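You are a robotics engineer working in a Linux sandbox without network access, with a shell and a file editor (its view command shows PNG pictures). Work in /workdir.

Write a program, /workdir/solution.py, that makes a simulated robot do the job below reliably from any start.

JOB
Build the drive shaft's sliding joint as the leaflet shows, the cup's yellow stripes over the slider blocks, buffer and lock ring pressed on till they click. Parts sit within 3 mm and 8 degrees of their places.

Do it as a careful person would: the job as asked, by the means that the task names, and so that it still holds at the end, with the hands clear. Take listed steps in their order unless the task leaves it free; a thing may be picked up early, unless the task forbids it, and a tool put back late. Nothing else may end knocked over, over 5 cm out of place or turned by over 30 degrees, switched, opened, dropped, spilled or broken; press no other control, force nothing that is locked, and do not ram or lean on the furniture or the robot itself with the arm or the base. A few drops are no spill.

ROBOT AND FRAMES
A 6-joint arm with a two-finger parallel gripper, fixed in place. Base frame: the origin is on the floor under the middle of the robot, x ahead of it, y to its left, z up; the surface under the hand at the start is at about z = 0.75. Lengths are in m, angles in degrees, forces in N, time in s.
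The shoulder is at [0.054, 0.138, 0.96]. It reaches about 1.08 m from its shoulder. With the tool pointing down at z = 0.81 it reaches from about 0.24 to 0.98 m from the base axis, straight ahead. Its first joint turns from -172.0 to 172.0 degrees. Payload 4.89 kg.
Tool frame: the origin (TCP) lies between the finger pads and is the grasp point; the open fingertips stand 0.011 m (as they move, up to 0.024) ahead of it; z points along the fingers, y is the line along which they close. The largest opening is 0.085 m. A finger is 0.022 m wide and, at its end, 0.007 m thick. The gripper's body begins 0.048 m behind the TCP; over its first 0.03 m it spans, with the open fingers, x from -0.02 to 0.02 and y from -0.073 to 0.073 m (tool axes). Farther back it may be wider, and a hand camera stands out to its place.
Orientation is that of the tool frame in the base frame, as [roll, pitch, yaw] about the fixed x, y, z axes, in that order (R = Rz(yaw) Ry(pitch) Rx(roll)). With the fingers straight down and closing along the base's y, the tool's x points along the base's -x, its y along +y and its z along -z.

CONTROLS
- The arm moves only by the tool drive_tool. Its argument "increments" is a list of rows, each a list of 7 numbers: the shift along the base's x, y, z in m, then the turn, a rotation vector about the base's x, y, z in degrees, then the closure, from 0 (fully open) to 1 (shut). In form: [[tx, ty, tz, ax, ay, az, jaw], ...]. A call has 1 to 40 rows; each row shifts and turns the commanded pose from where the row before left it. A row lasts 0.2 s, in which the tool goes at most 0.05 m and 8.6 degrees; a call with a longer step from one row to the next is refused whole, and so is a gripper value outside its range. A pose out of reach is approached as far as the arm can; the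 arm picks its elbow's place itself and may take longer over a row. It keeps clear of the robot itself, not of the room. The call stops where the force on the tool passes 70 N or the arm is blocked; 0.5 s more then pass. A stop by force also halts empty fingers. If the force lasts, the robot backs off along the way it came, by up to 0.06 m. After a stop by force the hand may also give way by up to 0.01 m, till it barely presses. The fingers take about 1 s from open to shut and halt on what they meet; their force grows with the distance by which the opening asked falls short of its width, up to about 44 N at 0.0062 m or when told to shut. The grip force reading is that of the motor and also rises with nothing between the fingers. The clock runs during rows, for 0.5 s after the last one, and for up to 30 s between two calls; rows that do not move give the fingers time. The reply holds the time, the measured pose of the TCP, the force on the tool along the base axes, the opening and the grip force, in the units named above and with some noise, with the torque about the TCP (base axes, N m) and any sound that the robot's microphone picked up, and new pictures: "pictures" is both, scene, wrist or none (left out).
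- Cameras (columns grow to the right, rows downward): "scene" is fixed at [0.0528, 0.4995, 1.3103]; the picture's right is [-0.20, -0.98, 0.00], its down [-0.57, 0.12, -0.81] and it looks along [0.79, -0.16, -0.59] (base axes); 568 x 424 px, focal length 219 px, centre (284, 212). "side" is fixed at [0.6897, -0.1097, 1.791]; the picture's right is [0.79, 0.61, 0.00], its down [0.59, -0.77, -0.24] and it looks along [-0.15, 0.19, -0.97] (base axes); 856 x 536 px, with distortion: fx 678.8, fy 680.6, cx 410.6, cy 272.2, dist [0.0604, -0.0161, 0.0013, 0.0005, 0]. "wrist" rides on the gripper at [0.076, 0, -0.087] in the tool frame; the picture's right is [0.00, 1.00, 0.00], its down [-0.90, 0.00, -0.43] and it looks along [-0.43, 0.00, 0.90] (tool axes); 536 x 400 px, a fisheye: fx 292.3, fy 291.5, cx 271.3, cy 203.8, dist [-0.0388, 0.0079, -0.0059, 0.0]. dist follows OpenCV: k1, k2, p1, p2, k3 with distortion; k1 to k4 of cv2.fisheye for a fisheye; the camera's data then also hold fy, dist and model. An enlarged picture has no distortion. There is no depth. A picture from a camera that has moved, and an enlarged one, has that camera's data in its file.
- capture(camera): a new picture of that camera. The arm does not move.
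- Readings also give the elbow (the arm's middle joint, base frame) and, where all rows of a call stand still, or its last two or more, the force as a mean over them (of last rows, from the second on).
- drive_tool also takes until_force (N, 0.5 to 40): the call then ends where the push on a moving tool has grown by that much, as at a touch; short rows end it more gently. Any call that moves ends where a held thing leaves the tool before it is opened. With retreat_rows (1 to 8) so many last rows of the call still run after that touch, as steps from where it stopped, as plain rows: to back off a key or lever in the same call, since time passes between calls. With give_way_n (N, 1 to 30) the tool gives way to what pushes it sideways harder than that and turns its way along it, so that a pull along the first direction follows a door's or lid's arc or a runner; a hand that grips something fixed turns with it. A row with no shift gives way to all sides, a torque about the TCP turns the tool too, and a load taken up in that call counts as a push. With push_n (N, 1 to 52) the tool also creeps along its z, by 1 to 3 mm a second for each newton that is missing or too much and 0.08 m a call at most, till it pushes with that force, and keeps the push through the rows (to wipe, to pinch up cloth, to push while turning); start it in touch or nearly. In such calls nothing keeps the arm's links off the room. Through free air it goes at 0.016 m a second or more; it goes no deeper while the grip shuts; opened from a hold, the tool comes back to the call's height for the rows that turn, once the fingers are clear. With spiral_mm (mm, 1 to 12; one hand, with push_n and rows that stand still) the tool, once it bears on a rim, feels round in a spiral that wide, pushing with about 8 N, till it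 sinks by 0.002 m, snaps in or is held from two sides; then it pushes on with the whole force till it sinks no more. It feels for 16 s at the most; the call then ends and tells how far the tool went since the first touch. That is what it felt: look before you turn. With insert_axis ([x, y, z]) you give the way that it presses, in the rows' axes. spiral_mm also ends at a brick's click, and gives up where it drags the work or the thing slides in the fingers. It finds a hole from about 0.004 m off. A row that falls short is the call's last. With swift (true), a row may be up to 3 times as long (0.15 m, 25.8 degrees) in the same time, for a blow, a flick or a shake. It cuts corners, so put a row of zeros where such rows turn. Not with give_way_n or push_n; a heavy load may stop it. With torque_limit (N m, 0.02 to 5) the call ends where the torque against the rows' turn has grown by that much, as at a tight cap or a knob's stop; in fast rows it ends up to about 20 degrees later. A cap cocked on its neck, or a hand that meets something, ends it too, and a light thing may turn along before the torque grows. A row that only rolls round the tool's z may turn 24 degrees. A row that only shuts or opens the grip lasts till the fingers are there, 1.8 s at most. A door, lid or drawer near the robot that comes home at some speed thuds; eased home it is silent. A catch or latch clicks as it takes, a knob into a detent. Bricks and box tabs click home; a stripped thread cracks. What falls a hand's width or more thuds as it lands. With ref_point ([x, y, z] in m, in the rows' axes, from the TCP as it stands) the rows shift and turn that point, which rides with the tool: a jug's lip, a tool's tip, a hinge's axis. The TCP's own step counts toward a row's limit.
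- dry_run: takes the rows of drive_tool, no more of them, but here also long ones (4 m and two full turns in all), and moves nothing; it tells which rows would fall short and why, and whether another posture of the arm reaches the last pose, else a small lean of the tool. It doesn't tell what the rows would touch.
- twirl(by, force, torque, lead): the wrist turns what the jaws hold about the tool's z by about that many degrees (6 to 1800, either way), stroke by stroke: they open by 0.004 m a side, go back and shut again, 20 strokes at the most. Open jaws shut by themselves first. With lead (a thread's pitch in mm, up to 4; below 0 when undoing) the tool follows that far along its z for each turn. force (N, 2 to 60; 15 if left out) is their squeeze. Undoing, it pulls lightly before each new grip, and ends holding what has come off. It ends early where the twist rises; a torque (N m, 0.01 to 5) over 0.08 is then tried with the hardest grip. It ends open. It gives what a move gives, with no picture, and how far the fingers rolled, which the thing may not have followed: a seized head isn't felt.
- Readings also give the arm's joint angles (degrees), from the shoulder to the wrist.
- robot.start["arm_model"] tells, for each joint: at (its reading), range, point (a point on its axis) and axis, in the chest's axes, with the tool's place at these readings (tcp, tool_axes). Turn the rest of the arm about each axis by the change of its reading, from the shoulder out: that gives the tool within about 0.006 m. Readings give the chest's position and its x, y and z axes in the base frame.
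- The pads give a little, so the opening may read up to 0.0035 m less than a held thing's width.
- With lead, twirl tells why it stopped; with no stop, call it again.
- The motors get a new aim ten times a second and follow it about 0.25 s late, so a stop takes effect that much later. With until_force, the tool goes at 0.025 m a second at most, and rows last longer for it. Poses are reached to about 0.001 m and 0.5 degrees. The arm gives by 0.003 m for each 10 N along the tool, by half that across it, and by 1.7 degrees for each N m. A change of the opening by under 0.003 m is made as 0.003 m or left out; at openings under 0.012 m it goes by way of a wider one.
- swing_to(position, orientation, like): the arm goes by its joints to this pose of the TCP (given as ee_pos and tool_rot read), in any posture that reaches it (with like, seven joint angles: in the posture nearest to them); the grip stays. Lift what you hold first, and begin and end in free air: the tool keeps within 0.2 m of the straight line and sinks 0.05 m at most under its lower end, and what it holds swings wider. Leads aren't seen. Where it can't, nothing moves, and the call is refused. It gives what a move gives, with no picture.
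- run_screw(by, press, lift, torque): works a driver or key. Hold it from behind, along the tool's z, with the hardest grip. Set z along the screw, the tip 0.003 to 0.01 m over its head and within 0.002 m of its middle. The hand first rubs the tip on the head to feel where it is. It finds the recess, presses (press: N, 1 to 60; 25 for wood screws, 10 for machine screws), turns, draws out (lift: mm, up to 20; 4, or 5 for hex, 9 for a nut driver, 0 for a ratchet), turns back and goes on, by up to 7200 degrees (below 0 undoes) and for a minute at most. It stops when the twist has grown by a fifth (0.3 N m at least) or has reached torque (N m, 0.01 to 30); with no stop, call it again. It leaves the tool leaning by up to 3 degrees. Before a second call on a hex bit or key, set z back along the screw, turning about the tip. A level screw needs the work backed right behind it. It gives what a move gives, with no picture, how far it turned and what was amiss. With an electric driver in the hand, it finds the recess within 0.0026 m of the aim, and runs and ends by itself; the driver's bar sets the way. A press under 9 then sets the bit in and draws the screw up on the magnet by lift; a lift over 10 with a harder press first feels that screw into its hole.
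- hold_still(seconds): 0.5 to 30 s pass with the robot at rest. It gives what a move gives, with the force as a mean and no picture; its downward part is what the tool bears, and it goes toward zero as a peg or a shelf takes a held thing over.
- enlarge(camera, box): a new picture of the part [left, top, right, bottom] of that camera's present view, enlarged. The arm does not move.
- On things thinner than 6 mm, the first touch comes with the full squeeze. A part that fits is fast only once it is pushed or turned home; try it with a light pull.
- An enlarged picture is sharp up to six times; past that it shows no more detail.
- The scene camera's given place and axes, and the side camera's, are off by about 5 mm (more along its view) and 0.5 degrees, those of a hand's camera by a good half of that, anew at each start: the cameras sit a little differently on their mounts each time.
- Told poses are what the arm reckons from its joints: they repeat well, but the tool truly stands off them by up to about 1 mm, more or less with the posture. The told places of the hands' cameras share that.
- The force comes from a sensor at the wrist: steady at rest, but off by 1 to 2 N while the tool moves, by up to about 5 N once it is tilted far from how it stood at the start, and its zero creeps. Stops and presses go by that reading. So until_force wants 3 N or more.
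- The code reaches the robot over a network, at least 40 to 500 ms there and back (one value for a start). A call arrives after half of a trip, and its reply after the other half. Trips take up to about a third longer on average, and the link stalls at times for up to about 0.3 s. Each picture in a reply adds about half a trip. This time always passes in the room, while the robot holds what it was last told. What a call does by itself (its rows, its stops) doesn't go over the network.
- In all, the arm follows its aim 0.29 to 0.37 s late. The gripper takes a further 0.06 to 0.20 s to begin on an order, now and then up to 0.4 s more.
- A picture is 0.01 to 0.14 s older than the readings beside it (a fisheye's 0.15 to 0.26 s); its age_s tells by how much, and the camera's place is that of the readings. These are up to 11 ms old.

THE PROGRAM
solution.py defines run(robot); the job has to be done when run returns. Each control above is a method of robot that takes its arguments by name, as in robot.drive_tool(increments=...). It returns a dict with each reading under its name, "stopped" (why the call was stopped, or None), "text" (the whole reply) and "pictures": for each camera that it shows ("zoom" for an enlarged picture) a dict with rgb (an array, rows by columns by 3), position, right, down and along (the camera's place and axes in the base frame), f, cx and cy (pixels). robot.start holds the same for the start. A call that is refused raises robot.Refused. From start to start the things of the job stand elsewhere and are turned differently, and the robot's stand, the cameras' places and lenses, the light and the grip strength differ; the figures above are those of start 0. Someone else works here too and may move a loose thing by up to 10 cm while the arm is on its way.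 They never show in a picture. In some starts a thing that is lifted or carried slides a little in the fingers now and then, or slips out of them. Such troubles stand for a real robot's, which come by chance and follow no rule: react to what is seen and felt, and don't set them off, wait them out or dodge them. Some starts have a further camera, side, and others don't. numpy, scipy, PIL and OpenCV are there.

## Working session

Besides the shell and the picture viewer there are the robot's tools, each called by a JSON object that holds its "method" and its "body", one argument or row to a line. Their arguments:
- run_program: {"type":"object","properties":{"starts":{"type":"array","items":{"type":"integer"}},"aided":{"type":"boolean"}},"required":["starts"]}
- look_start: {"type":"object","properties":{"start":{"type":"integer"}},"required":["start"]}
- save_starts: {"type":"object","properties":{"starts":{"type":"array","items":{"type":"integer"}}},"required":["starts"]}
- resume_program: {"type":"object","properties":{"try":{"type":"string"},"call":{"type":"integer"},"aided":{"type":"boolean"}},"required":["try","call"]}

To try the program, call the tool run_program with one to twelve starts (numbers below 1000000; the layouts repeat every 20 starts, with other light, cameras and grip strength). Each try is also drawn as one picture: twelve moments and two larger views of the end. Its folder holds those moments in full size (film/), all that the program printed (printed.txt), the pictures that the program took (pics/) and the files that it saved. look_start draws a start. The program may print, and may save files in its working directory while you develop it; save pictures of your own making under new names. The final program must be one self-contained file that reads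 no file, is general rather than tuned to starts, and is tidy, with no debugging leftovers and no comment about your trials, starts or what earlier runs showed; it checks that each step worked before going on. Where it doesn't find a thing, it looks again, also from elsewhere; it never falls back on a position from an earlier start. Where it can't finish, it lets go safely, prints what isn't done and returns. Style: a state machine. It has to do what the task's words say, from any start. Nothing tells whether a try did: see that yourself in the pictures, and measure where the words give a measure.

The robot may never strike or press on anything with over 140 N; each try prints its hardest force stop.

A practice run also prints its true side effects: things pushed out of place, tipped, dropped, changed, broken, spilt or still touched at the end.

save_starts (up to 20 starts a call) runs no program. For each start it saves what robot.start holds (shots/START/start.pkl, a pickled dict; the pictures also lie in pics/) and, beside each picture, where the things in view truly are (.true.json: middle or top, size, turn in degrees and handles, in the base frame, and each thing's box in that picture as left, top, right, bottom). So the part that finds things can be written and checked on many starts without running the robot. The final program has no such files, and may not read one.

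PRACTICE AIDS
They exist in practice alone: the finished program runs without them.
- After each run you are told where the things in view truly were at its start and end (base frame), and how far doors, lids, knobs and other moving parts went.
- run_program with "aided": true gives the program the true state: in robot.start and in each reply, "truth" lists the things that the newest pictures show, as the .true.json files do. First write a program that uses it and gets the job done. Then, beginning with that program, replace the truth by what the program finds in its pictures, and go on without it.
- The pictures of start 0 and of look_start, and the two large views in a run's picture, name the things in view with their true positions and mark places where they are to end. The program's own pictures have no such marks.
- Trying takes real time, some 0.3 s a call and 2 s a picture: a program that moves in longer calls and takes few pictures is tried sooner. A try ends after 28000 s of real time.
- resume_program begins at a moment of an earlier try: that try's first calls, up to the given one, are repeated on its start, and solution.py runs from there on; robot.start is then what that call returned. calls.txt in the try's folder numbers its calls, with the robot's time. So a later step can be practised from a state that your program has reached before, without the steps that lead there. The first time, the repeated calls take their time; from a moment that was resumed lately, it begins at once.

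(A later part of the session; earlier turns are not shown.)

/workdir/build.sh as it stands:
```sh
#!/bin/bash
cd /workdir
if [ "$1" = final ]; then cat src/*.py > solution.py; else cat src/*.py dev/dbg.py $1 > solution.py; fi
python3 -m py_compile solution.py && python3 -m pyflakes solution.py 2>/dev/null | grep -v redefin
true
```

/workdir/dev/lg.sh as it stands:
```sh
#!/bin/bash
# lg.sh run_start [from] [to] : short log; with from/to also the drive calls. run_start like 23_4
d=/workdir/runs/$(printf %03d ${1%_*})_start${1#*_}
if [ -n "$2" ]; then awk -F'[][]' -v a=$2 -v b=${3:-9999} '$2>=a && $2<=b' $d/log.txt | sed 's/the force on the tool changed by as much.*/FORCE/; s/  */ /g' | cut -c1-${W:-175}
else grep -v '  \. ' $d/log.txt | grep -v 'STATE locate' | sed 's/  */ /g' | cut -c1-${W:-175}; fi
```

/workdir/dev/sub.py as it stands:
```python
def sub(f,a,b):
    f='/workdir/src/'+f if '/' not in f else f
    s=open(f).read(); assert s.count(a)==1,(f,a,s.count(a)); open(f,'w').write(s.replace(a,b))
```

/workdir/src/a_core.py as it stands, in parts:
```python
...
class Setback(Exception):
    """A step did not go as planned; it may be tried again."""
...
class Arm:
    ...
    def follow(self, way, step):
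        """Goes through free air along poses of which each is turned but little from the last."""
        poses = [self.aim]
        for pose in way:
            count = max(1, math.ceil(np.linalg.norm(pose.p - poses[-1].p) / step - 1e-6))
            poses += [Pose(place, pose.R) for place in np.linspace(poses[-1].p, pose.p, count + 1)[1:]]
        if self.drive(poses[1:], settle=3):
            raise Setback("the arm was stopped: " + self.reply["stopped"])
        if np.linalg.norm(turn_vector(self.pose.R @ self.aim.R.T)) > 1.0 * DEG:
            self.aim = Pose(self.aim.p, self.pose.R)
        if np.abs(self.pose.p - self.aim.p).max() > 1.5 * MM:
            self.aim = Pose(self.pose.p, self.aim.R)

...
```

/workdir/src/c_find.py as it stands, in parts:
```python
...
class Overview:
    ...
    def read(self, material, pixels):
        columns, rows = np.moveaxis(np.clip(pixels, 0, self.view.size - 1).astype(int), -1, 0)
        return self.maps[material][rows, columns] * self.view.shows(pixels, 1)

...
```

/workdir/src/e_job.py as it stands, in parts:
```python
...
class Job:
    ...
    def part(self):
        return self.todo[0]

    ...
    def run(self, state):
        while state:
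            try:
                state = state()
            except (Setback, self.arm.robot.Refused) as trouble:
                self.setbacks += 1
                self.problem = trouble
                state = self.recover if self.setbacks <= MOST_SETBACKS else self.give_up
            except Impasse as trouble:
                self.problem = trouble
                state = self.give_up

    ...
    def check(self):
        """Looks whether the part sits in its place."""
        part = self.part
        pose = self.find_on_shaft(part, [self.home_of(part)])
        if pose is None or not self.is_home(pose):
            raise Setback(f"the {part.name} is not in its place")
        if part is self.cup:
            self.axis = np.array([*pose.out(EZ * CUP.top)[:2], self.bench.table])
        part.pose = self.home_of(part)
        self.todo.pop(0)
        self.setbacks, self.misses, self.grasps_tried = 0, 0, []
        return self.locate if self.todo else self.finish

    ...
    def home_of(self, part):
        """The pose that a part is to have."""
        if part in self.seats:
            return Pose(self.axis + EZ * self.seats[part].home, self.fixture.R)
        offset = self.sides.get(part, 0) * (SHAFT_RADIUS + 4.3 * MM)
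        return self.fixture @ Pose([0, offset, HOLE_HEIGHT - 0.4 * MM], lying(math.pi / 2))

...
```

View /workdir/runs/047_start111/film.png

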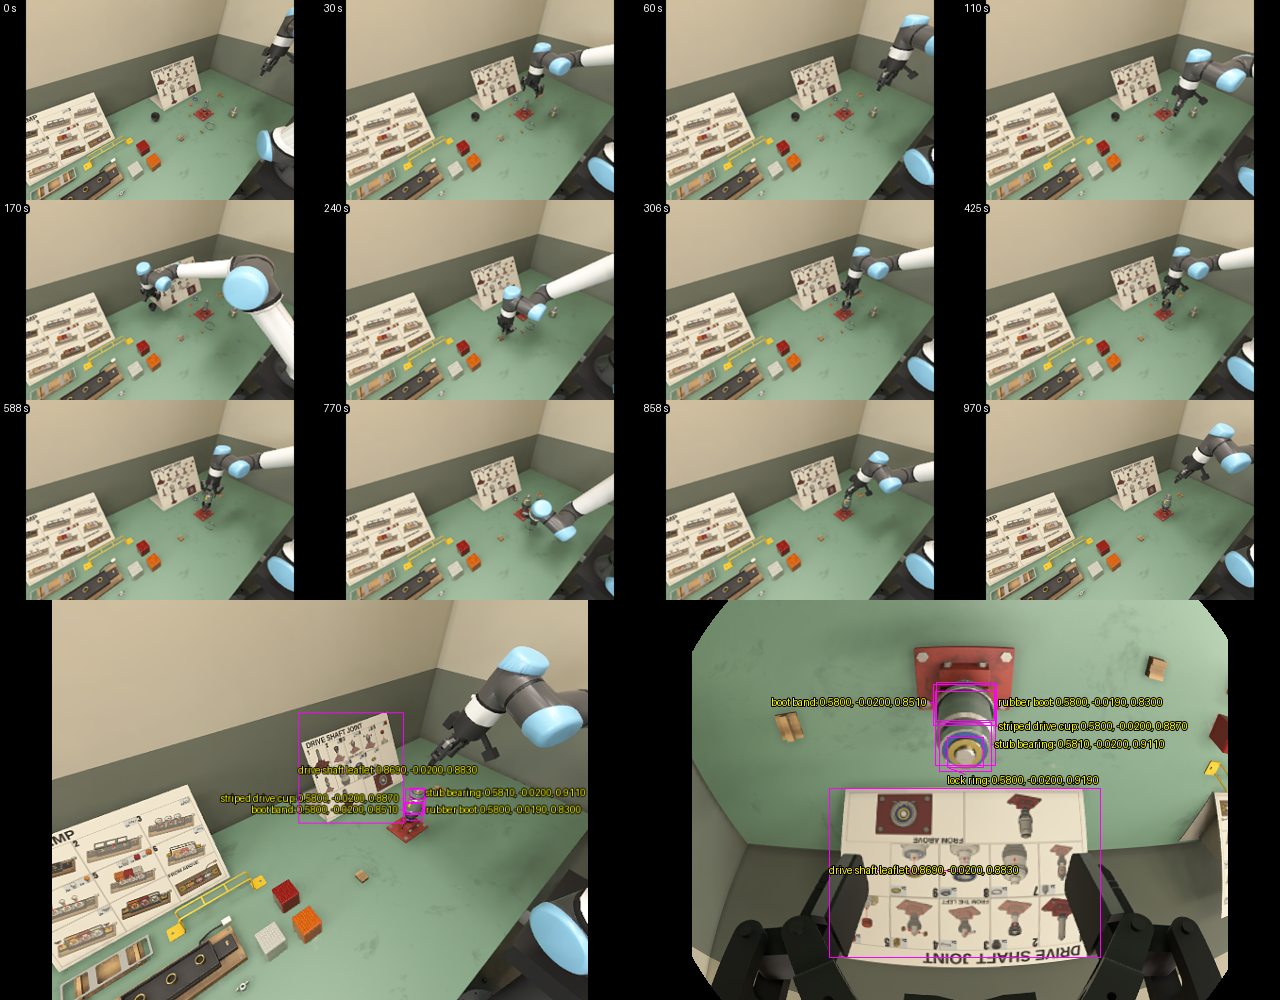

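```bash
cd /workdir && cat > /tmp/e5.py <<'E'
exec(open('/workdir/dev/sub.py').read())
f='e_job.py'
sub(f,'''                self.setbacks += 1
                self.problem = trouble
''','''                print(f"Setback: {trouble}.")
                self.setbacks += 1
                self.problem = trouble
''')
sub(f,'''        part.pose = self.home_of(part)
        self.todo.pop(0)
''','''        print(f"Fitted: {part.name}, with a click." if self.arm.clicks else f"Fitted: {part.name}.")
        part.pose = self.home_of(part)
        self.todo.pop(0)
''')
f='a_core.py'
sub(f,'''            raise Setback("the arm was stopped: " + self.reply["stopped"])
''','''            raise Setback("a move was " + self.reply["stopped"].partition(";")[0])
''')
E
python3 /tmp/e5.py; grep -h -o 'the arm was stopped: .\{0,40\}' runs/0[34]*/log.txt | sed 's/[0-9]\+/#/g' | sort | uniq -c; ./build.sh
```

```text
     12 the arm was stopped: stopped in row #: the force on the tool
     25 the arm was stopped: stopped in row #: the held thing left t
     17 the arm was stopped: stopped in row #: the held thing left th
```

{"method": "run_program", "body": {
  "starts": [123,124,125,126,127,128,129,130,131,132,133,134],
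  "aided": true
}}

```text
start 123: the program ran to its end; ended at 754 s after 393 calls; force stops 0; side effects: none; picture: runs/048_start123/film.png
truly, at the start (base frame, m): rubber boot middle [0.53, 0.218, 0.775], turned 101.0 degrees; cross pin middle [0.531, 0.305, 0.765], turned -90.0 degrees; slider block middle [0.613, 0.144, 0.758], turned -23.0 degrees; slider block middle [0.662, 0.307, 0.758], turned 27.0 degrees; striped drive cup middle [0.662, -0.319, 0.79], turned 86.0 degrees; boot band middle [0.442, 0.333, 0.754], turned -5.0 degrees; stub bearing middle [0.647, -0.07, 0.756], turned 98.0 degrees; end buffer middle [0.514, -0.318, 0.756], turned 135.0 degrees; lock ring middle [0.635, -0.25, 0.764], turned -90.0 degrees
truly, at the end (base frame, m): rubber boot middle [0.58, 0.031, 0.83], turned 82.0 degrees; cross pin middle [0.58, 0.03, 0.871], turned 92.0 degrees; slider block middle [0.581, 0.014, 0.87], turned 90.0 degrees; slider block middle [0.58, 0.046, 0.87], turned -90.0 degrees; striped drive cup middle [0.58, 0.031, 0.887], turned 92.0 degrees; boot band middle [0.58, 0.031, 0.851], turned -45.0 degrees; stub bearing middle [0.58, 0.031, 0.911], turned 107.0 degrees; end buffer middle [0.58, 0.03, 0.889], turned 166.0 degrees; lock ring middle [0.58, 0.031, 0.919], turned -70.0 degrees; drive shaft leaflet middle [0.809, -0.004, 0.883], turned -93.0 degrees
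Fitted: boot.
Fitted: cross pin.
Fitted: left slider block.
Fitted: right slider block.
Fitted: buffer, with a click.
Fitted: cup.
Setback: the band is not where it was.
Fitted: band.
Fitted: bearing.
Fitted: lock ring, with a click.
The sliding joint is assembled.

start 124: the program ran to its end; ended at 872 s after 418 calls; force stops 0; side effects: none; picture: runs/048_start124/film.png
truly, at the start (base frame, m): rubber boot middle [0.709, 0.029, 0.775], turned 100.0 degrees; cross pin middle [0.531, 0.305, 0.765], turned -90.0 degrees; slider block middle [0.436, 0.222, 0.758], turned -79.0 degrees; slider block middle [0.334, 0.281, 0.758], turned -5.0 degrees; striped drive cup middle [0.59, -0.379, 0.79], turned 169.0 degrees; boot band middle [0.581, 0.169, 0.754], turned 142.0 degrees; stub bearing middle [0.516, -0.126, 0.756], turned 160.0 degrees; end buffer middle [0.488, 0.044, 0.756], turned -90.0 degrees; lock ring middle [0.635, -0.25, 0.764], turned -90.0 degrees
truly, at the end (base frame, m): rubber boot middle [0.58, 0.031, 0.83], turned 70.0 degrees; cross pin middle [0.58, 0.03, 0.871], turned 92.0 degrees; slider block middle [0.579, 0.046, 0.87], turned 90.0 degrees; slider block middle [0.581, 0.014, 0.87], turned 90.0 degrees; striped drive cup middle [0.58, 0.03, 0.887], turned 92.0 degrees; boot band middle [0.58, 0.03, 0.851], turned 122.0 degrees; stub bearing middle [0.58, 0.03, 0.911], turned -180.0 degrees; end buffer middle [0.58, 0.03, 0.889], turned -99.0 degrees; lock ring middle [0.58, 0.03, 0.919], turned -70.0 degrees; drive shaft leaflet middle [0.866, 0.036, 0.883], turned -91.0 degrees
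Fitted: boot.
Fitted: cross pin.
Fitted: left slider block.
Fitted: right slider block.
Fitted: buffer, with a click.
Setback: a move was stopped in row 13: the held thing left the tool.
Fitted: cup.
Fitted: band.
Fitted: bearing.
Fitted: lock ring, with a click.
The sliding joint is assembled.

start 125: the program ran to its end; ended at 800 s after 410 calls; force stops 0; side effects: none; picture: runs/048_start125/film.png
truly, at the start (base frame, m): rubber boot middle [0.842, 0.361, 0.775], turned -29.0 degrees; cross pin middle [0.681, 0.255, 0.765], turned -90.0 degrees; slider block middle [0.836, 0.188, 0.758], turned 116.0 degrees; slider block middle [0.617, 0.028, 0.758], turned 93.0 degrees; striped drive cup middle [0.639, -0.151, 0.79], turned 58.0 degrees; boot band middle [0.846, -0.038, 0.754], turned 33.0 degrees; stub bearing middle [0.652, -0.232, 0.756], turned 67.0 degrees; end buffer middle [0.881, -0.193, 0.756], turned -150.0 degrees; lock ring middle [0.785, -0.3, 0.764], turned -90.0 degrees
truly, at the end (base frame, m): rubber boot middle [0.73, -0.02, 0.83], turned -49.0 degrees; cross pin middle [0.73, -0.02, 0.871], turned 92.0 degrees; slider block middle [0.73, -0.004, 0.87], turned 90.0 degrees; slider block middle [0.73, -0.036, 0.87], turned 90.0 degrees; striped drive cup middle [0.73, -0.02, 0.887], turned 91.0 degrees; boot band middle [0.73, -0.02, 0.851], turned 119.0 degrees; stub bearing middle [0.73, -0.02, 0.911], turned 87.0 degrees; end buffer middle [0.73, -0.02, 0.889], turned -138.0 degrees; lock ring middle [0.73, -0.02, 0.919], turned -70.0 degrees; drive shaft leaflet middle [1.019, -0.02, 0.883], turned -90.0 degrees
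Fitted: boot.
Fitted: cross pin.
Fitted: left slider block.
Fitted: right slider block.
Fitted: buffer, with a click.
Fitted: cup.
Setback: the band does not sit well in the fingers.
Fitted: band.
Fitted: bearing.
Fitted: lock ring, with a click.
The sliding joint is assembled.

start 126: the program ran to its end; ended at 909 s after 487 calls; force stops 0; side effects: none; picture: runs/048_start126/film.png
truly, at the start (base frame, m): rubber boot middle [0.591, 0.278, 0.775], turned -124.0 degrees; cross pin middle [0.531, 0.405, 0.765], turned -90.0 degrees; slider block middle [0.657, 0.443, 0.758], turned -148.0 degrees; slider block middle [0.704, 0.533, 0.758], turned -73.0 degrees; striped drive cup middle [0.39, -0.208, 0.79], turned -167.0 degrees; boot band middle [0.626, -0.032, 0.754], turned -41.0 degrees; stub bearing middle [0.418, 0.006, 0.756], turned 51.0 degrees; end buffer middle [0.479, -0.086, 0.756], turned 13.0 degrees; lock ring middle [0.635, -0.15, 0.764], turned -90.0 degrees
truly, at the end (base frame, m): rubber boot middle [0.58, 0.13, 0.83], turned -154.0 degrees; cross pin middle [0.58, 0.13, 0.871], turned 92.0 degrees; slider block middle [0.58, 0.146, 0.87], turned 90.0 degrees; slider block middle [0.58, 0.114, 0.87], turned -90.0 degrees; striped drive cup middle [0.58, 0.131, 0.887], turned -89.0 degrees; boot band middle [0.58, 0.13, 0.851], turned -41.0 degrees; stub bearing middle [0.58, 0.131, 0.911], turned 54.0 degrees; end buffer middle [0.58, 0.13, 0.889], turned 28.0 degrees; lock ring middle [0.58, 0.131, 0.919], turned -80.0 degrees; drive shaft leaflet middle [0.861, 0.202, 0.883], turned -90.0 degrees
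Fitted: boot.
Fitted: cross pin.
Fitted: left slider block.
Fitted: right slider block.
Setback: the buffer does not sit well in the fingers.
Fitted: buffer, with a click.
Setback: the cup is not where it was.
Fitted: cup.
Fitted: band.
Setback: a move was stopped in row 25: the held thing left the tool.
Setback: a move was stopped in row 11: the held thing left the tool.
Setback: the bearing does not sit well in the fingers.
Fitted: bearing.
Fitted: lock ring, with a click.
The sliding joint is assembled.

start 127: the program ran to its end; ended at 799 s after 431 calls; force stops 0; side effects: none; picture: runs/048_start127/film.png
truly, at the start (base frame, m): rubber boot middle [0.572, 0.189, 0.775], turned 92.0 degrees; cross pin middle [0.531, 0.305, 0.765], turned -90.0 degrees; slider block middle [0.668, 0.048, 0.758], turned -25.0 degrees; slider block middle [0.619, 0.264, 0.758], turned -176.0 degrees; striped drive cup middle [0.312, -0.1, 0.79], turned 60.0 degrees; boot band middle [0.415, 0.037, 0.754], turned 67.0 degrees; stub bearing middle [0.633, -0.158, 0.756], turned -95.0 degrees; end buffer middle [0.626, -0.078, 0.756], turned -31.0 degrees; lock ring middle [0.635, -0.25, 0.764], turned -90.0 degrees; drive shaft leaflet middle [0.866, -0.08, 0.883], turned -90.0 degrees
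truly, at the end (base frame, m): rubber boot middle [0.58, 0.03, 0.83], turned 62.0 degrees; cross pin middle [0.58, 0.03, 0.871], turned 92.0 degrees; slider block middle [0.579, 0.046, 0.87], turned -90.0 degrees; slider block middle [0.581, 0.014, 0.87], turned -90.0 degrees; striped drive cup middle [0.58, 0.03, 0.887], turned -87.0 degrees; boot band middle [0.58, 0.03, 0.851], turned 38.0 degrees; stub bearing middle [0.58, 0.03, 0.911], turned -75.0 degrees; end buffer middle [0.58, 0.03, 0.889], turned -21.0 degrees; lock ring middle [0.58, 0.03, 0.919], turned -70.0 degrees; drive shaft leaflet middle [0.866, -0.08, 0.883], turned -90.0 degrees
Setback: the boot is not where it was.
Fitted: boot.
Setback: the cross pin does not sit well in the fingers.
Fitted: cross pin.
Fitted: left slider block.
Fitted: right slider block.
Fitted: buffer, with a click.
Fitted: cup.
Fitted: band.
Fitted: bearing.
Fitted: lock ring, with a click.
The sliding joint is assembled.

start 128: the program ran to its end; ended at 1267 s after 631 calls; force stops 0; side effects: none; picture: runs/048_start128/film.png
truly, at the start (base frame, m): rubber boot middle [0.51, 0.236, 0.775], turned 167.0 degrees; cross pin middle [0.631, 0.405, 0.765], turned -90.0 degrees; slider block middle [0.559, 0.122, 0.758], turned -160.0 degrees; slider block middle [0.713, 0.34, 0.758], turned -177.0 degrees; striped drive cup middle [0.762, 0.026, 0.79], turned 117.0 degrees; boot band middle [0.769, 0.233, 0.754], turned 124.0 degrees; stub bearing middle [0.58, 0.019, 0.756], turned -100.0 degrees; end buffer middle [0.67, 0.226, 0.756], turned 3.0 degrees; lock ring middle [0.735, -0.15, 0.764], turned -90.0 degrees; drive shaft leaflet middle [0.951, 0.17, 0.883], turned -86.0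 degrees
truly, at the end (base frame, m): rubber boot middle [0.68, 0.131, 0.83], turned 137.0 degrees; cross pin middle [0.68, 0.13, 0.871], turned 92.0 degrees; slider block middle [0.68, 0.114, 0.87], turned -89.0 degrees; slider block middle [0.68, 0.146, 0.87], turned 91.0 degrees; striped drive cup middle [0.68, 0.131, 0.887], turned 91.0 degrees; boot band middle [0.68, 0.131, 0.851], turned 15.0 degrees; stub bearing middle [0.68, 0.131, 0.911], turned -100.0 degrees; end buffer middle [0.68, 0.13, 0.889], turned 63.0 degrees; lock ring middle [0.68, 0.131, 0.919], turned 7.0 degrees; drive shaft leaflet middle [0.951, 0.17, 0.883], turned -86.0 degrees
Fitted: boot.
Setback: a move was stopped in row 7: the held thing left the tool.
Fitted: cross pin.
Fitted: left slider block.
Fitted: right slider block.
Fitted: buffer, with a click.
Setback: the cup would not go on.
Fitted: cup.
Setback: the band does not sit well in the fingers.
Fitted: band.
Fitted: bearing.
Setback: a move was stopped in row 32: the held thing left the tool.
Fitted: lock ring, with a click.
The sliding joint is assembled.

start 129: the program ran to its end; ended at 806 s after 423 calls; force stops 0; side effects: none; picture: runs/048_start129/film.png
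truly, at the start (base frame, m): rubber boot middle [0.451, 0.065, 0.775], turned 178.0 degrees; cross pin middle [0.531, 0.305, 0.765], turned -90.0 degrees; slider block middle [0.609, 0.119, 0.758], turned -39.0 degrees; slider block middle [0.661, 0.341, 0.758], turned -148.0 degrees; striped drive cup middle [0.7, 0.048, 0.79], turned 52.0 degrees; boot band middle [0.715, 0.204, 0.754], turned -170.0 degrees; stub bearing middle [0.511, -0.111, 0.756], turned 173.0 degrees; end buffer middle [0.663, -0.127, 0.756], turned 38.0 degrees; lock ring middle [0.635, -0.25, 0.764], turned -90.0 degrees; drive shaft leaflet middle [0.869, 0.03, 0.883], turned -90.0 degrees
truly, at the end (base frame, m): rubber boot middle [0.58, 0.03, 0.83], turned 169.0 degrees; cross pin middle [0.58, 0.03, 0.871], turned 91.0 degrees; slider block middle [0.58, 0.014, 0.87], turned 89.0 degrees; slider block middle [0.58, 0.046, 0.87], turned 89.0 degrees; striped drive cup middle [0.579, 0.03, 0.887], turned 91.0 degrees; boot band middle [0.579, 0.03, 0.851], turned 60.0 degrees; stub bearing middle [0.58, 0.03, 0.911], turned -164.0 degrees; end buffer middle [0.58, 0.03, 0.889], turned 48.0 degrees; lock ring middle [0.579, 0.03, 0.919], turned -72.0 degrees; drive shaft leaflet middle [0.869, 0.03, 0.883], turned -90.0 degrees
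Fitted: boot.
Fitted: cross pin.
Fitted: left slider block.
Fitted: right slider block.
Fitted: buffer, with a click.
Fitted: cup.
Fitted: band.
Setback: the bearing has moved.
Fitted: bearing.
Fitted: lock ring, with a click.
The sliding joint is assembled.

start 130: the program ran to its end; ended at 810 s after 405 calls; force stops 0; side effects: none; picture: runs/048_start130/film.png
truly, at the start (base frame, m): rubber boot middle [0.692, 0.129, 0.775], turned -174.0 degrees; cross pin middle [0.531, 0.355, 0.765], turned -90.0 degrees; slider block middle [0.65, 0.202, 0.758], turned -38.0 degrees; slider block middle [0.592, 0.358, 0.758], turned 74.0 degrees; striped drive cup middle [0.605, -0.063, 0.79], turned 9.0 degrees; boot band middle [0.697, 0.443, 0.754], turned 111.0 degrees; stub bearing middle [0.547, 0.238, 0.756], turned 57.0 degrees; end buffer middle [0.676, -0.057, 0.756], turned 165.0 degrees; lock ring middle [0.635, -0.2, 0.764], turned -90.0 degrees
truly, at the end (base frame, m): rubber boot middle [0.58, 0.08, 0.83], turned 165.0 degrees; cross pin middle [0.58, 0.08, 0.871], turned 92.0 degrees; slider block middle [0.579, 0.096, 0.87], turned -90.0 degrees; slider block middle [0.581, 0.064, 0.87], turned 90.0 degrees; striped drive cup middle [0.58, 0.08, 0.887], turned 92.0 degrees; boot band middle [0.58, 0.08, 0.851], turned 40.0 degrees; stub bearing middle [0.581, 0.08, 0.911], turned 27.0 degrees; end buffer middle [0.58, 0.08, 0.889], turned 174.0 degrees; lock ring middle [0.58, 0.08, 0.919], turned -72.0 degrees; drive shaft leaflet middle [0.86, 0.073, 0.883], turned -88.0 degrees
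Setback: the boot has moved.
Fitted: boot.
Fitted: cross pin.
Fitted: left slider block.
Fitted: right slider block.
Fitted: buffer, with a click.
Fitted: cup.
Fitted: band.
Fitted: bearing.
Fitted: lock ring, with a click.
The sliding joint is assembled.

start 131: the program ran to its end; ended at 1179 s after 602 calls; force stops 0; side effects: none; picture: runs/048_start131/film.png
truly, at the start (base frame, m): rubber boot middle [0.745, 0.288, 0.775], turned 128.0 degrees; cross pin middle [0.531, 0.255, 0.765], turned -90.0 degrees; slider block middle [0.629, 0.075, 0.758], turned 59.0 degrees; slider block middle [0.484, 0.119, 0.758], turned 74.0 degrees; striped drive cup middle [0.446, -0.167, 0.79], turned 112.0 degrees; boot band middle [0.482, 0.037, 0.754], turned 90.0 degrees; stub bearing middle [0.728, -0.097, 0.756], turned 87.0 degrees; end buffer middle [0.7, -0.017, 0.756], turned -135.0 degrees; lock ring middle [0.635, -0.3, 0.764], turned -90.0 degrees
truly, at the end (base frame, m): rubber boot middle [0.58, -0.02, 0.83], turned 113.0 degrees; cross pin middle [0.58, -0.02, 0.871], turned 92.0 degrees; slider block middle [0.579, -0.004, 0.87], turned 90.0 degrees; slider block middle [0.581, -0.036, 0.87], turned 92.0 degrees; striped drive cup middle [0.581, -0.02, 0.887], turned 93.0 degrees; boot band middle [0.58, -0.02, 0.851], turned -31.0 degrees; stub bearing middle [0.581, -0.02, 0.911], turned 68.0 degrees; end buffer middle [0.58, -0.02, 0.889], turned 42.0 degrees; lock ring middle [0.581, -0.02, 0.919], turned -62.0 degrees; drive shaft leaflet middle [0.869, -0.02, 0.883], turned -90.0 degrees
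Setback: a move was stopped in row 1: the held thing left the tool.
Setback: the boot has moved.
Setback: a move was stopped in row 7: the held thing left the tool.
Setback: a move was stopped in row 7: the held thing left the tool.
Setback: a move was stopped in row 8: the held thing left the tool.
Fitted: boot.
Setback: the cross pin does not sit well in the fingers.
Fitted: cross pin.
Fitted: left slider block.
Fitted: right slider block.
Setback: a move was stopped in row 9: the held thing left the tool.
Fitted: buffer, with a click.
Fitted: cup.
Fitted: band.
Setback: a move was stopped in row 5: the held thing left the tool.
Fitted: bearing.
Fitted: lock ring, with a click.
The sliding joint is assembled.

start 132: the program ran to its end; ended at 725 s after 381 calls; force stops 0; side effects: none; picture: runs/048_start132/film.png
truly, at the start (base frame, m): rubber boot middle [0.546, 0.06, 0.775], turned 97.0 degrees; cross pin middle [0.68, 0.307, 0.765], turned -89.0 degrees; slider block middle [0.852, 0.292, 0.758], turned 75.0 degrees; slider block middle [0.816, 0.141, 0.758], turned -83.0 degrees; striped drive cup middle [0.737, 0.174, 0.79], turned -103.0 degrees; boot band middle [0.639, -0.028, 0.754], turned -85.0 degrees; stub bearing middle [0.859, 0.06, 0.756], turned -154.0 degrees; end buffer middle [0.861, 0.173, 0.756], turned 81.0 degrees; lock ring middle [0.785, -0.25, 0.764], turned -90.0 degrees
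truly, at the end (base frame, m): rubber boot middle [0.73, 0.03, 0.83], turned 86.0 degrees; cross pin middle [0.73, 0.03, 0.871], turned 92.0 degrees; slider block middle [0.731, 0.014, 0.87], turned 90.0 degrees; slider block middle [0.729, 0.046, 0.87], turned 90.0 degrees; striped drive cup middle [0.73, 0.03, 0.887], turned -88.0 degrees; boot band middle [0.73, 0.03, 0.851], turned 55.0 degrees; stub bearing middle [0.73, 0.03, 0.911], turned -134.0 degrees; end buffer middle [0.73, 0.03, 0.889], turned 71.0 degrees; lock ring middle [0.73, 0.03, 0.919], turned -70.0 degrees; drive shaft leaflet middle [1.019, 0.03, 0.883], turned -90.0 degrees
Fitted: boot.
Fitted: cross pin.
Fitted: left slider block.
Fitted: right slider block.
Fitted: buffer, with a click.
Fitted: cup.
Fitted: band.
Fitted: bearing.
Fitted: lock ring, with a click.
The sliding joint is assembled.

start 133: the program ran to its end; ended at 779 s after 380 calls; force stops 0; side effects: none; picture: runs/048_start133/film.png
truly, at the start (base frame, m): rubber boot middle [0.603, -0.055, 0.775], turned -48.0 degrees; cross pin middle [0.631, 0.305, 0.765], turned -90.0 degrees; slider block middle [0.643, 0.152, 0.758], turned -7.0 degrees; slider block middle [0.681, 0.196, 0.758], turned -104.0 degrees; striped drive cup middle [0.616, -0.174, 0.79], turned -32.0 degrees; boot band middle [0.692, -0.092, 0.754], turned -91.0 degrees; stub bearing middle [0.788, -0.182, 0.756], turned 68.0 degrees; end buffer middle [0.778, -0.072, 0.756], turned -160.0 degrees; lock ring middle [0.735, -0.25, 0.764], turned -90.0 degrees
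truly, at the end (base frame, m): rubber boot middle [0.68, 0.03, 0.83], turned -38.0 degrees; cross pin middle [0.68, 0.03, 0.871], turned 92.0 degrees; slider block middle [0.681, 0.014, 0.87], turned 91.0 degrees; slider block middle [0.679, 0.046, 0.87], turned 92.0 degrees; striped drive cup middle [0.68, 0.031, 0.887], turned -87.0 degrees; boot band middle [0.68, 0.03, 0.851], turned -61.0 degrees; stub bearing middle [0.68, 0.031, 0.911], turned 79.0 degrees; end buffer middle [0.68, 0.03, 0.889], turned -146.0 degrees; lock ring middle [0.68, 0.031, 0.919], turned -70.0 degrees; drive shaft leaflet middle [0.962, 0.017, 0.883], turned -89.0 degrees
Fitted: boot.
Fitted: cross pin.
Fitted: left slider block.
Fitted: right slider block.
Fitted: buffer, with a click.
Fitted: cup.
Fitted: band.
Fitted: bearing.
Fitted: lock ring, with a click.
The sliding joint is assembled.

start 134: the program ran to its end; ended at 860 s after 397 calls; force stops 0; side effects: none; picture: runs/048_start134/film.png
truly, at the start (base frame, m): rubber boot middle [0.664, 0.43, 0.775], turned -163.0 degrees; cross pin middle [0.581, 0.455, 0.765], turned -90.0 degrees; slider block middle [0.574, 0.318, 0.758], turned -170.0 degrees; slider block middle [0.534, 0.168, 0.758], turned -122.0 degrees; striped drive cup middle [0.692, 0.015, 0.79], turned 56.0 degrees; boot band middle [0.736, 0.191, 0.754], turned 67.0 degrees; stub bearing middle [0.475, 0.186, 0.756], turned -19.0 degrees; end buffer middle [0.73, -0.062, 0.756], turned -21.0 degrees; lock ring middle [0.685, -0.1, 0.764], turned -90.0 degrees
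truly, at the end (base frame, m): rubber boot middle [0.63, 0.18, 0.83], turned 158.0 degrees; cross pin middle [0.63, 0.18, 0.871], turned 92.0 degrees; slider block middle [0.631, 0.164, 0.87], turned -90.0 degrees; slider block middle [0.629, 0.196, 0.87], turned 90.0 degrees; striped drive cup middle [0.63, 0.181, 0.887], turned 92.0 degrees; boot band middle [0.63, 0.18, 0.851], turned 157.0 degrees; stub bearing middle [0.63, 0.181, 0.911], turned -39.0 degrees; end buffer middle [0.63, 0.18, 0.889], turned 3.0 degrees; lock ring middle [0.63, 0.181, 0.919], turned -80.0 degrees; drive shaft leaflet middle [0.893, 0.086, 0.883], turned -89.0 degrees
Fitted: boot.
Fitted: cross pin.
Fitted: left slider block.
Fitted: right slider block.
Fitted: buffer, with a click.
Fitted: cup.
Fitted: band.
Fitted: bearing.
Fitted: lock ring, with a click.
The sliding joint is assembled.
```

```bash
cd /workdir; for r in 046_start103 048_start123; do n=$(grep -m1 'TROUBLE Setback the band is not' runs/$r/log.txt | sed 's/^\[\([0-9]*\)\].*/\1/'); W=150 dev/lg.sh $(echo $r | sed 's/^0//; s/_start/_/') $((n-2)) $((n+8)) | grep -E 'fit|TROUBLE' | head -7; grep 'band_exam' runs/$r/log.txt | head -2 | cut -c1-170; done; grep -E 'NOTE blocks|cup would' runs/048_start128/log.txt | cut -c1-120; n=$(grep -m1 'cup would' runs/048_start128/log.txt | sed 's/^\[\([0-9]*\)\].*/\1/'); W=150 dev/lg.sh 48_128 $((n-12)) $n | grep -v '\. rest' | cut -c1-150; grep TRUTH runs/048_start128/log.txt | grep "^\[$n\]" | cut -c1-260
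```

```text
[279] fit o061_cup_find q 0.78 p [580.5 30.6 885.9] moved [ 0.1 0.4 -0.3] rot [ 0.1 0.2 -0. ] err [0.5, 0.6, -1.1] yaw 92 tilt 0
[281] fit o062_band_exam q 0.51 p [441.6 332. 753.8] moved [-0.5 -1.3 0.3] rot [ 0. 0. -0.] err [-0.4, -1.0, -0.2] yaw -5 tilt 0
[281] TROUBLE Setback the band is not where it was
[288] fit o063_band_exam q 0.84 p [441.9 333.2 752.8] moved [-0.7 0.1 -0.7] rot [-0. 0. 0.] err [-0.1, 0.2, -1.2] yaw -5 tilt 0
[64]  fit o009_band_exam q 0.74 p [442.1 333.2 752.8] moved [-0.8 -0.7 -0.7] rot [-0.  0.  0.] err [0.1, 0.2, -1.2] yaw -5 tilt 0
[281]  fit o062_band_exam q 0.51 p [441.6 332.  753.8] moved [-0.5 -1.3  0.3] rot [ 0.  0. -0.] err [-0.4, -1.0, -0.2] yaw -5 tilt 0
[272] fit o061_cup_find q 0.87 p [580.5 30.9 887. ] moved [ 0.1 0.6 -0.2] rot [-0.1 0.1 -0. ] err [0.5, -0.1, 0.0] yaw 92 tilt 0
[274] fit o062_band_exam q 0.53 p [442.1 332.7 754.9] moved [-0.2 -0.9 0.3] rot [ 0. 0. -0.] err [0.1, -0.3, 0.9] yaw -5 tilt 0
[274] TROUBLE Setback the band is not where it was
[281] fit o063_band_exam q 0.89 p [442.2 333.8 754.1] moved [-0.9 1.1 -0.5] rot [-0. 0. 0.] err [0.2, 0.8, 0.1] yaw -5 tilt 0
[64]  fit o009_band_exam q 0.87 p [442.3 333.5 754. ] moved [-0.5  1.  -0.6] rot [-0.  0.  0.] err [0.3, 0.5, 0.0] yaw -5 tilt 0
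[274]  fit o062_band_exam q 0.53 p [442.1 332.7 754.9] moved [-0.2 -0.9  0.3] rot [ 0.  0. -0.] err [0.1, -0.3, 0.9] yaw -5 tilt 0
[279] NOTE blocks [ -0.7  16.1 120.7] [ -0.2 -16.  120.2] rolls -0.3 -1.0 line 90.9
[308] TROUBLE Setback the cup would not go on
[327] NOTE blocks [ -0.2  16.  120.6] [  0.2 -16.  120.6] rolls -15.8 -14.1 line 90.7
[353] NOTE blocks [ -0.   16.  120.5] [  0.3 -16.2 120.6] rolls -0.1 -1.0 line 90.5
[296] . shift<place<seat_cup [ -0.3 0.6 200.2] [179.8, 0.6, 90.8] F [-0.5 -1. -6. ] w52.0 g35 
[298] . feel<advance<lower<seat_cup [ -0.1 0.5 183.9] [179.8, 0.6, 90.8] F [-0.5 -0.5 -5.3] w52.0 g34 
[299] . follow<move<place<seat_cup [ -0.9 -0.1 180.8] [179.8, 0.6, 90.8] F [-0.8 -0.4 -5.7] w52.0 g34 
[300] . shift<place<seat_cup [ 0.4 0.4 180.9] [179.8, 0.6, 90.8] F [-0.6 -0.5 -5.9] w52.0 g34 
[301] . shift<seat_cup [ 2.7 0.4 181.8] [-179.7, 0.6, 90.8] F [-5. -0.9 -3.5] w52.0 g34 
[302] . shift<seat_cup [ -2.2 0.3 180.8] [179.6, 0.6, 90.8] F [ 0.7 -0.5 -4.5] w52.0 g34 
[303] . shift<seat_cup [ 0.2 0.3 180.9] [179.8, 0.6, 90.8] F [-0.4 -0.5 -6.3] w52.0 g35 
[304] . shift<seat_cup [ 0.3 0.5 176.9] [179.9, 0.6, 90.8] F [-1.9 -0.8 -4.9] w52.0 g34 
[305] . feel<advance<lower<seat_cup [ -0.9 0.4 174.6] [180.0, 0.6, 90.8] F [-3.3 -1. -1.9] w52.0 g34 !! stopped in row 4: FORCE
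[306] . shift<advance<lower<seat_cup [ -0.7 0.3 174.5] [-179.9, 0.5, 90.8] F [-3.6 -0.6 -2.9] w52.0 g34 
[307] . shift<advance<lower<seat_cup [ -0.9 0.4 174.3] [179.9, 0.5, 90.8] F [-2.2 -0.7 -0.2] w52.0 g34 
[308] . shift<back_off<seat_cup [ -1. 0.5 202.2] [179.8, 0.6, 90.8] F [-0.5 -0.6 -5.7] w52.0 g35 
[308] TROUBLE Setback the cup would not go on
[308] TRUTH [('boot', [0, 0, 80], 137.0, 0), ('pin', [0, 0, 121], 91.0, 11), ('block', [0, -16, 120], -89.0, 14), ('block', [0, 16, 120], 90.0, 16), (
[308] STATE recover cup t574 cpu25
[308] TRUTH [('boot', [0, 0, 80], 137.0, 0), ('pin', [0, 0, 121], 91.0, 11), ('block', [0, -16, 120], -89.0, 14), ('block', [0, 16, 120], 90.0, 16), ('cup', [-1, 1, 192], 91.0, 1), ('buffer', [0, 0, 139], 63.0, 0)]
```

```bash
cd /workdir && grep -h 'band_exam\|band_conf' runs/046_start103/log.txt runs/048_start123/log.txt | cut -c1-50; for f in runs/03[3-7]_*/log.txt runs/04[68]*/log.txt; do awk '/STATE approach band/{p=1} p&&/band_exam/{print $5; exit}' $f; done | sort -n | head -14 | tr '\n' ' '; echo; python3 - <<'E'
import glob,re
for f in sorted(glob.glob('/workdir/runs/03[3-7]_*/log.txt')+glob.glob('/workdir/runs/04[68]_*/log.txt')):
    L=open(f).read().split('\n')
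    for i,l in enumerate(L):
        if 'shift<seat_cup' in l and 'shift<seat_cup' in L[i+1] and 'shift<seat_cup' in L[i+2] and 'shift<seat_cup' not in L[i-1] and 'trim' not in L[i-1]:
            def P(l):
                m=re.findall(r'\[([^\]]*)\]',l); return [float(x) for x in m[1].split()],[float(x) for x in m[3].split()]
            (p0,f0),(p1,f1),(p2,f2)=P(L[i-1]),P(L[i]),P(L[i+1])
            if 'start2/' in f or 'start102' in f or 'start22' in f: continue
            bad=any('cup would' in x for x in L[i:i+14])
            print('%s%.1f/%.1f %.1f/%.1f'%('BAD ' if bad else '',p1[0]-p0[0],f1[0]-f0[0],p2[0]-p0[0],f2[0]-f0[0]),end=' | ')
E
```

```text
[64]  fit o009_band_exam q 0.74 p [442.1 333.2 752
[281]  fit o062_band_exam q 0.51 p [441.6 332.  75
[288]  fit o063_band_exam q 0.84 p [441.9 333.2 75
[290]  fit o064_band_exam q 0.75 p [441.6 333.  75
[295]  fit o065_band_conf q 0.80 p [441.4 333.  75
[297]  fit o066_band_conf q 0.80 p [441.4 333.1 75
[64]  fit o009_band_exam q 0.87 p [442.3 333.5 754
[274]  fit o062_band_exam q 0.53 p [442.1 332.7 75
[281]  fit o063_band_exam q 0.89 p [442.2 333.8 75
[283]  fit o064_band_exam q 0.80 p [441.8 333.5 75
[288]  fit o065_band_conf q 0.83 p [441.9 333.4 75
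[290]  fit o066_band_conf q 0.83 p [441.8 333.6 75
0.51 0.53 0.73 0.74 0.76 0.77 0.78 0.78 0.78 0.81 0.81 0.82 0.82 0.83 
1.1/-3.2 -3.2/2.3 | 2.8/-2.4 -2.2/1.1 | 2.3/-2.8 -1.7/3.0 | 2.0/-3.6 -2.8/0.9 | 1.7/-2.6 -1.9/3.3 | 1.5/-3.5 -2.2/1.9 | 2.5/-0.9 -2.4/2.4 | 1.8/-5.1 -2.4/2.1 | 1.4/-3.5 -2.7/3.1 | 2.8/-3.3 -1.8/2.8 | 2.4/-2.1 -2.1/2.5 | 2.9/-1.0 -2.3/3.9 | 1.9/-5.2 -2.1/2.6 | 2.1/-2.1 -2.1/2.1 | 1.9/-3.8 -3.1/2.6 | 2.5/-3.3 -2.2/2.3 | 2.0/-1.3 -2.5/3.8 | 2.4/-2.1 -2.6/3.3 | 2.0/-3.0 -2.5/1.1 | 2.0/-4.8 -2.4/1.4 | 2.8/-3.0 -1.9/3.0 | 1.6/-2.3 -2.7/1.9 | 2.3/-1.0 -2.4/2.4 | 2.2/-3.8 -2.0/3.1 | 2.4/-2.9 -2.3/2.0 | 2.1/-1.6 -2.2/2.9 | 2.8/-2.5 -2.2/1.0 | 2.6/-2.3 -2.1/1.8 | 2.5/-3.6 -2.7/1.3 | 2.2/-1.7 -2.7/2.3 | 2.1/-1.1 -2.4/3.3 | 2.3/-0.3 -2.1/4.0 | 2.0/-2.3 -1.9/2.6 | 2.0/-2.7 -2.2/3.5 | 2.6/-2.5 -1.8/2.7 | 2.7/-3.9 -1.9/2.4 | BAD 2.3/-2.8 -1.5/2.6 | BAD 2.9/-3.0 -2.1/1.3 | 1.8/-4.1 -2.4/2.5 | 2.3/-2.2 -2.9/1.1 | 2.4/-3.0 -2.4/1.9 | 1.7/-2.8 -1.9/2.5 | 2.8/-3.1 -1.6/2.9 | 1.7/-4.3 -2.7/2.6 | 2.1/-2.3 -2.5/1.3 | 2.5/-2.0 -2.3/2.4 | 2.6/-3.1 -2.1/3.6 | 2.1/-0.8 -2.7/2.2 | 1.6/-3.2 -2.4/0.0 | 1.7/-2.5 -2.3/2.7 | BAD 2.3/-4.4 -2.6/1.3 | 1.9/-1.7 -2.6/1.5 | 2.5/-1.8 -2.3/2.5 | 1.5/-4.8 -2.2/2.9 | 2.6/-2.3 -1.8/3.1 | 1.8/-1.9 -3.0/2.3 | 1.9/-0.8 -2.6/2.6 | 2.3/-2.3 -2.1/2.3 | 
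```

View /workdir/runs/048_start123/o062_band_exam.jpg

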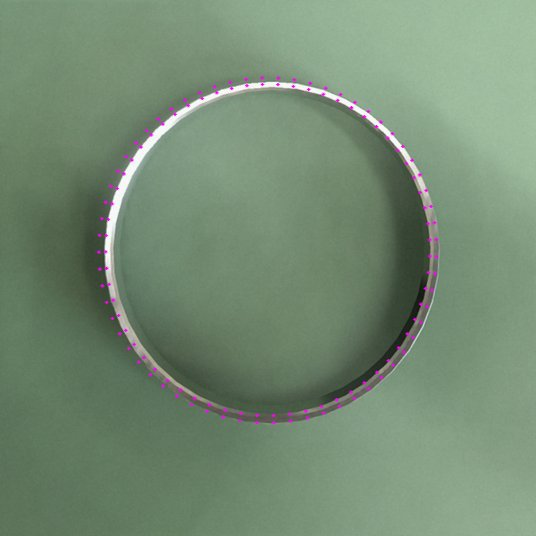

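```bash
cd /workdir && ls && cat build.sh && wc -l src/*.py && grep -n "MOST_\|proof" src/*.py
```

```text
__pycache__
build.sh
dev
keep
pics
runs
shots
solution.py
src
start0
#!/bin/bash
cd /workdir
if [ "$1" = final ]; then cat src/*.py > solution.py; else cat src/*.py dev/dbg.py $1 > solution.py; fi
python3 -m py_compile solution.py && python3 -m pyflakes solution.py 2>/dev/null | grep -v redefin
true
  300 src/a_core.py
  372 src/b_vision.py
  109 src/c_find.py
  297 src/d_parts.py
  840 src/e_job.py
 1918 total
src/d_parts.py:39:    proof: the share of its edges that have to show in a picture; more where the assembly looks alike.
src/d_parts.py:44:                 soft=False, falls=(14,), waist=0, proof=0.55, proof_on_shaft=0.0):
src/d_parts.py:46:        self.proof, self.proof_on_shaft = proof, max(proof, proof_on_shaft)
src/e_job.py:13:MOST_SETBACKS, MOST_GRASPS = 8, 12
src/e_job.py:44:                    falls=(67, 180), waist=39, proof=0.42)
src/e_job.py:46:                    falls=(72,), ahead=26, proof=0.43)
src/e_job.py:48:                             falls=(0,), ahead=5, proof=0.68) for side in ("left", "right"))
src/e_job.py:51:                  falls=(90,), waist=34, proof=0.48)
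src/e_job.py:53:                    pitches=(-35,), proof_on_shaft=0.75)
src/e_job.py:97:                state = self.recover if self.setbacks <= MOST_SETBACKS else self.give_up
src/e_job.py:189:        if len(self.grasps_tried) >= MOST_GRASPS:
src/e_job.py:457:            part.pose = self.find_on_shaft(part, self.perches(), PERCHED, proof=0.65)
src/e_job.py:556:        if merit < part.proof + 0.08:
src/e_job.py:646:    def find_on_shaft(self, part, guesses, spread=None, proof=None):
src/e_job.py:656:        return pose if share > (proof or part.proof_on_shaft) else None
```

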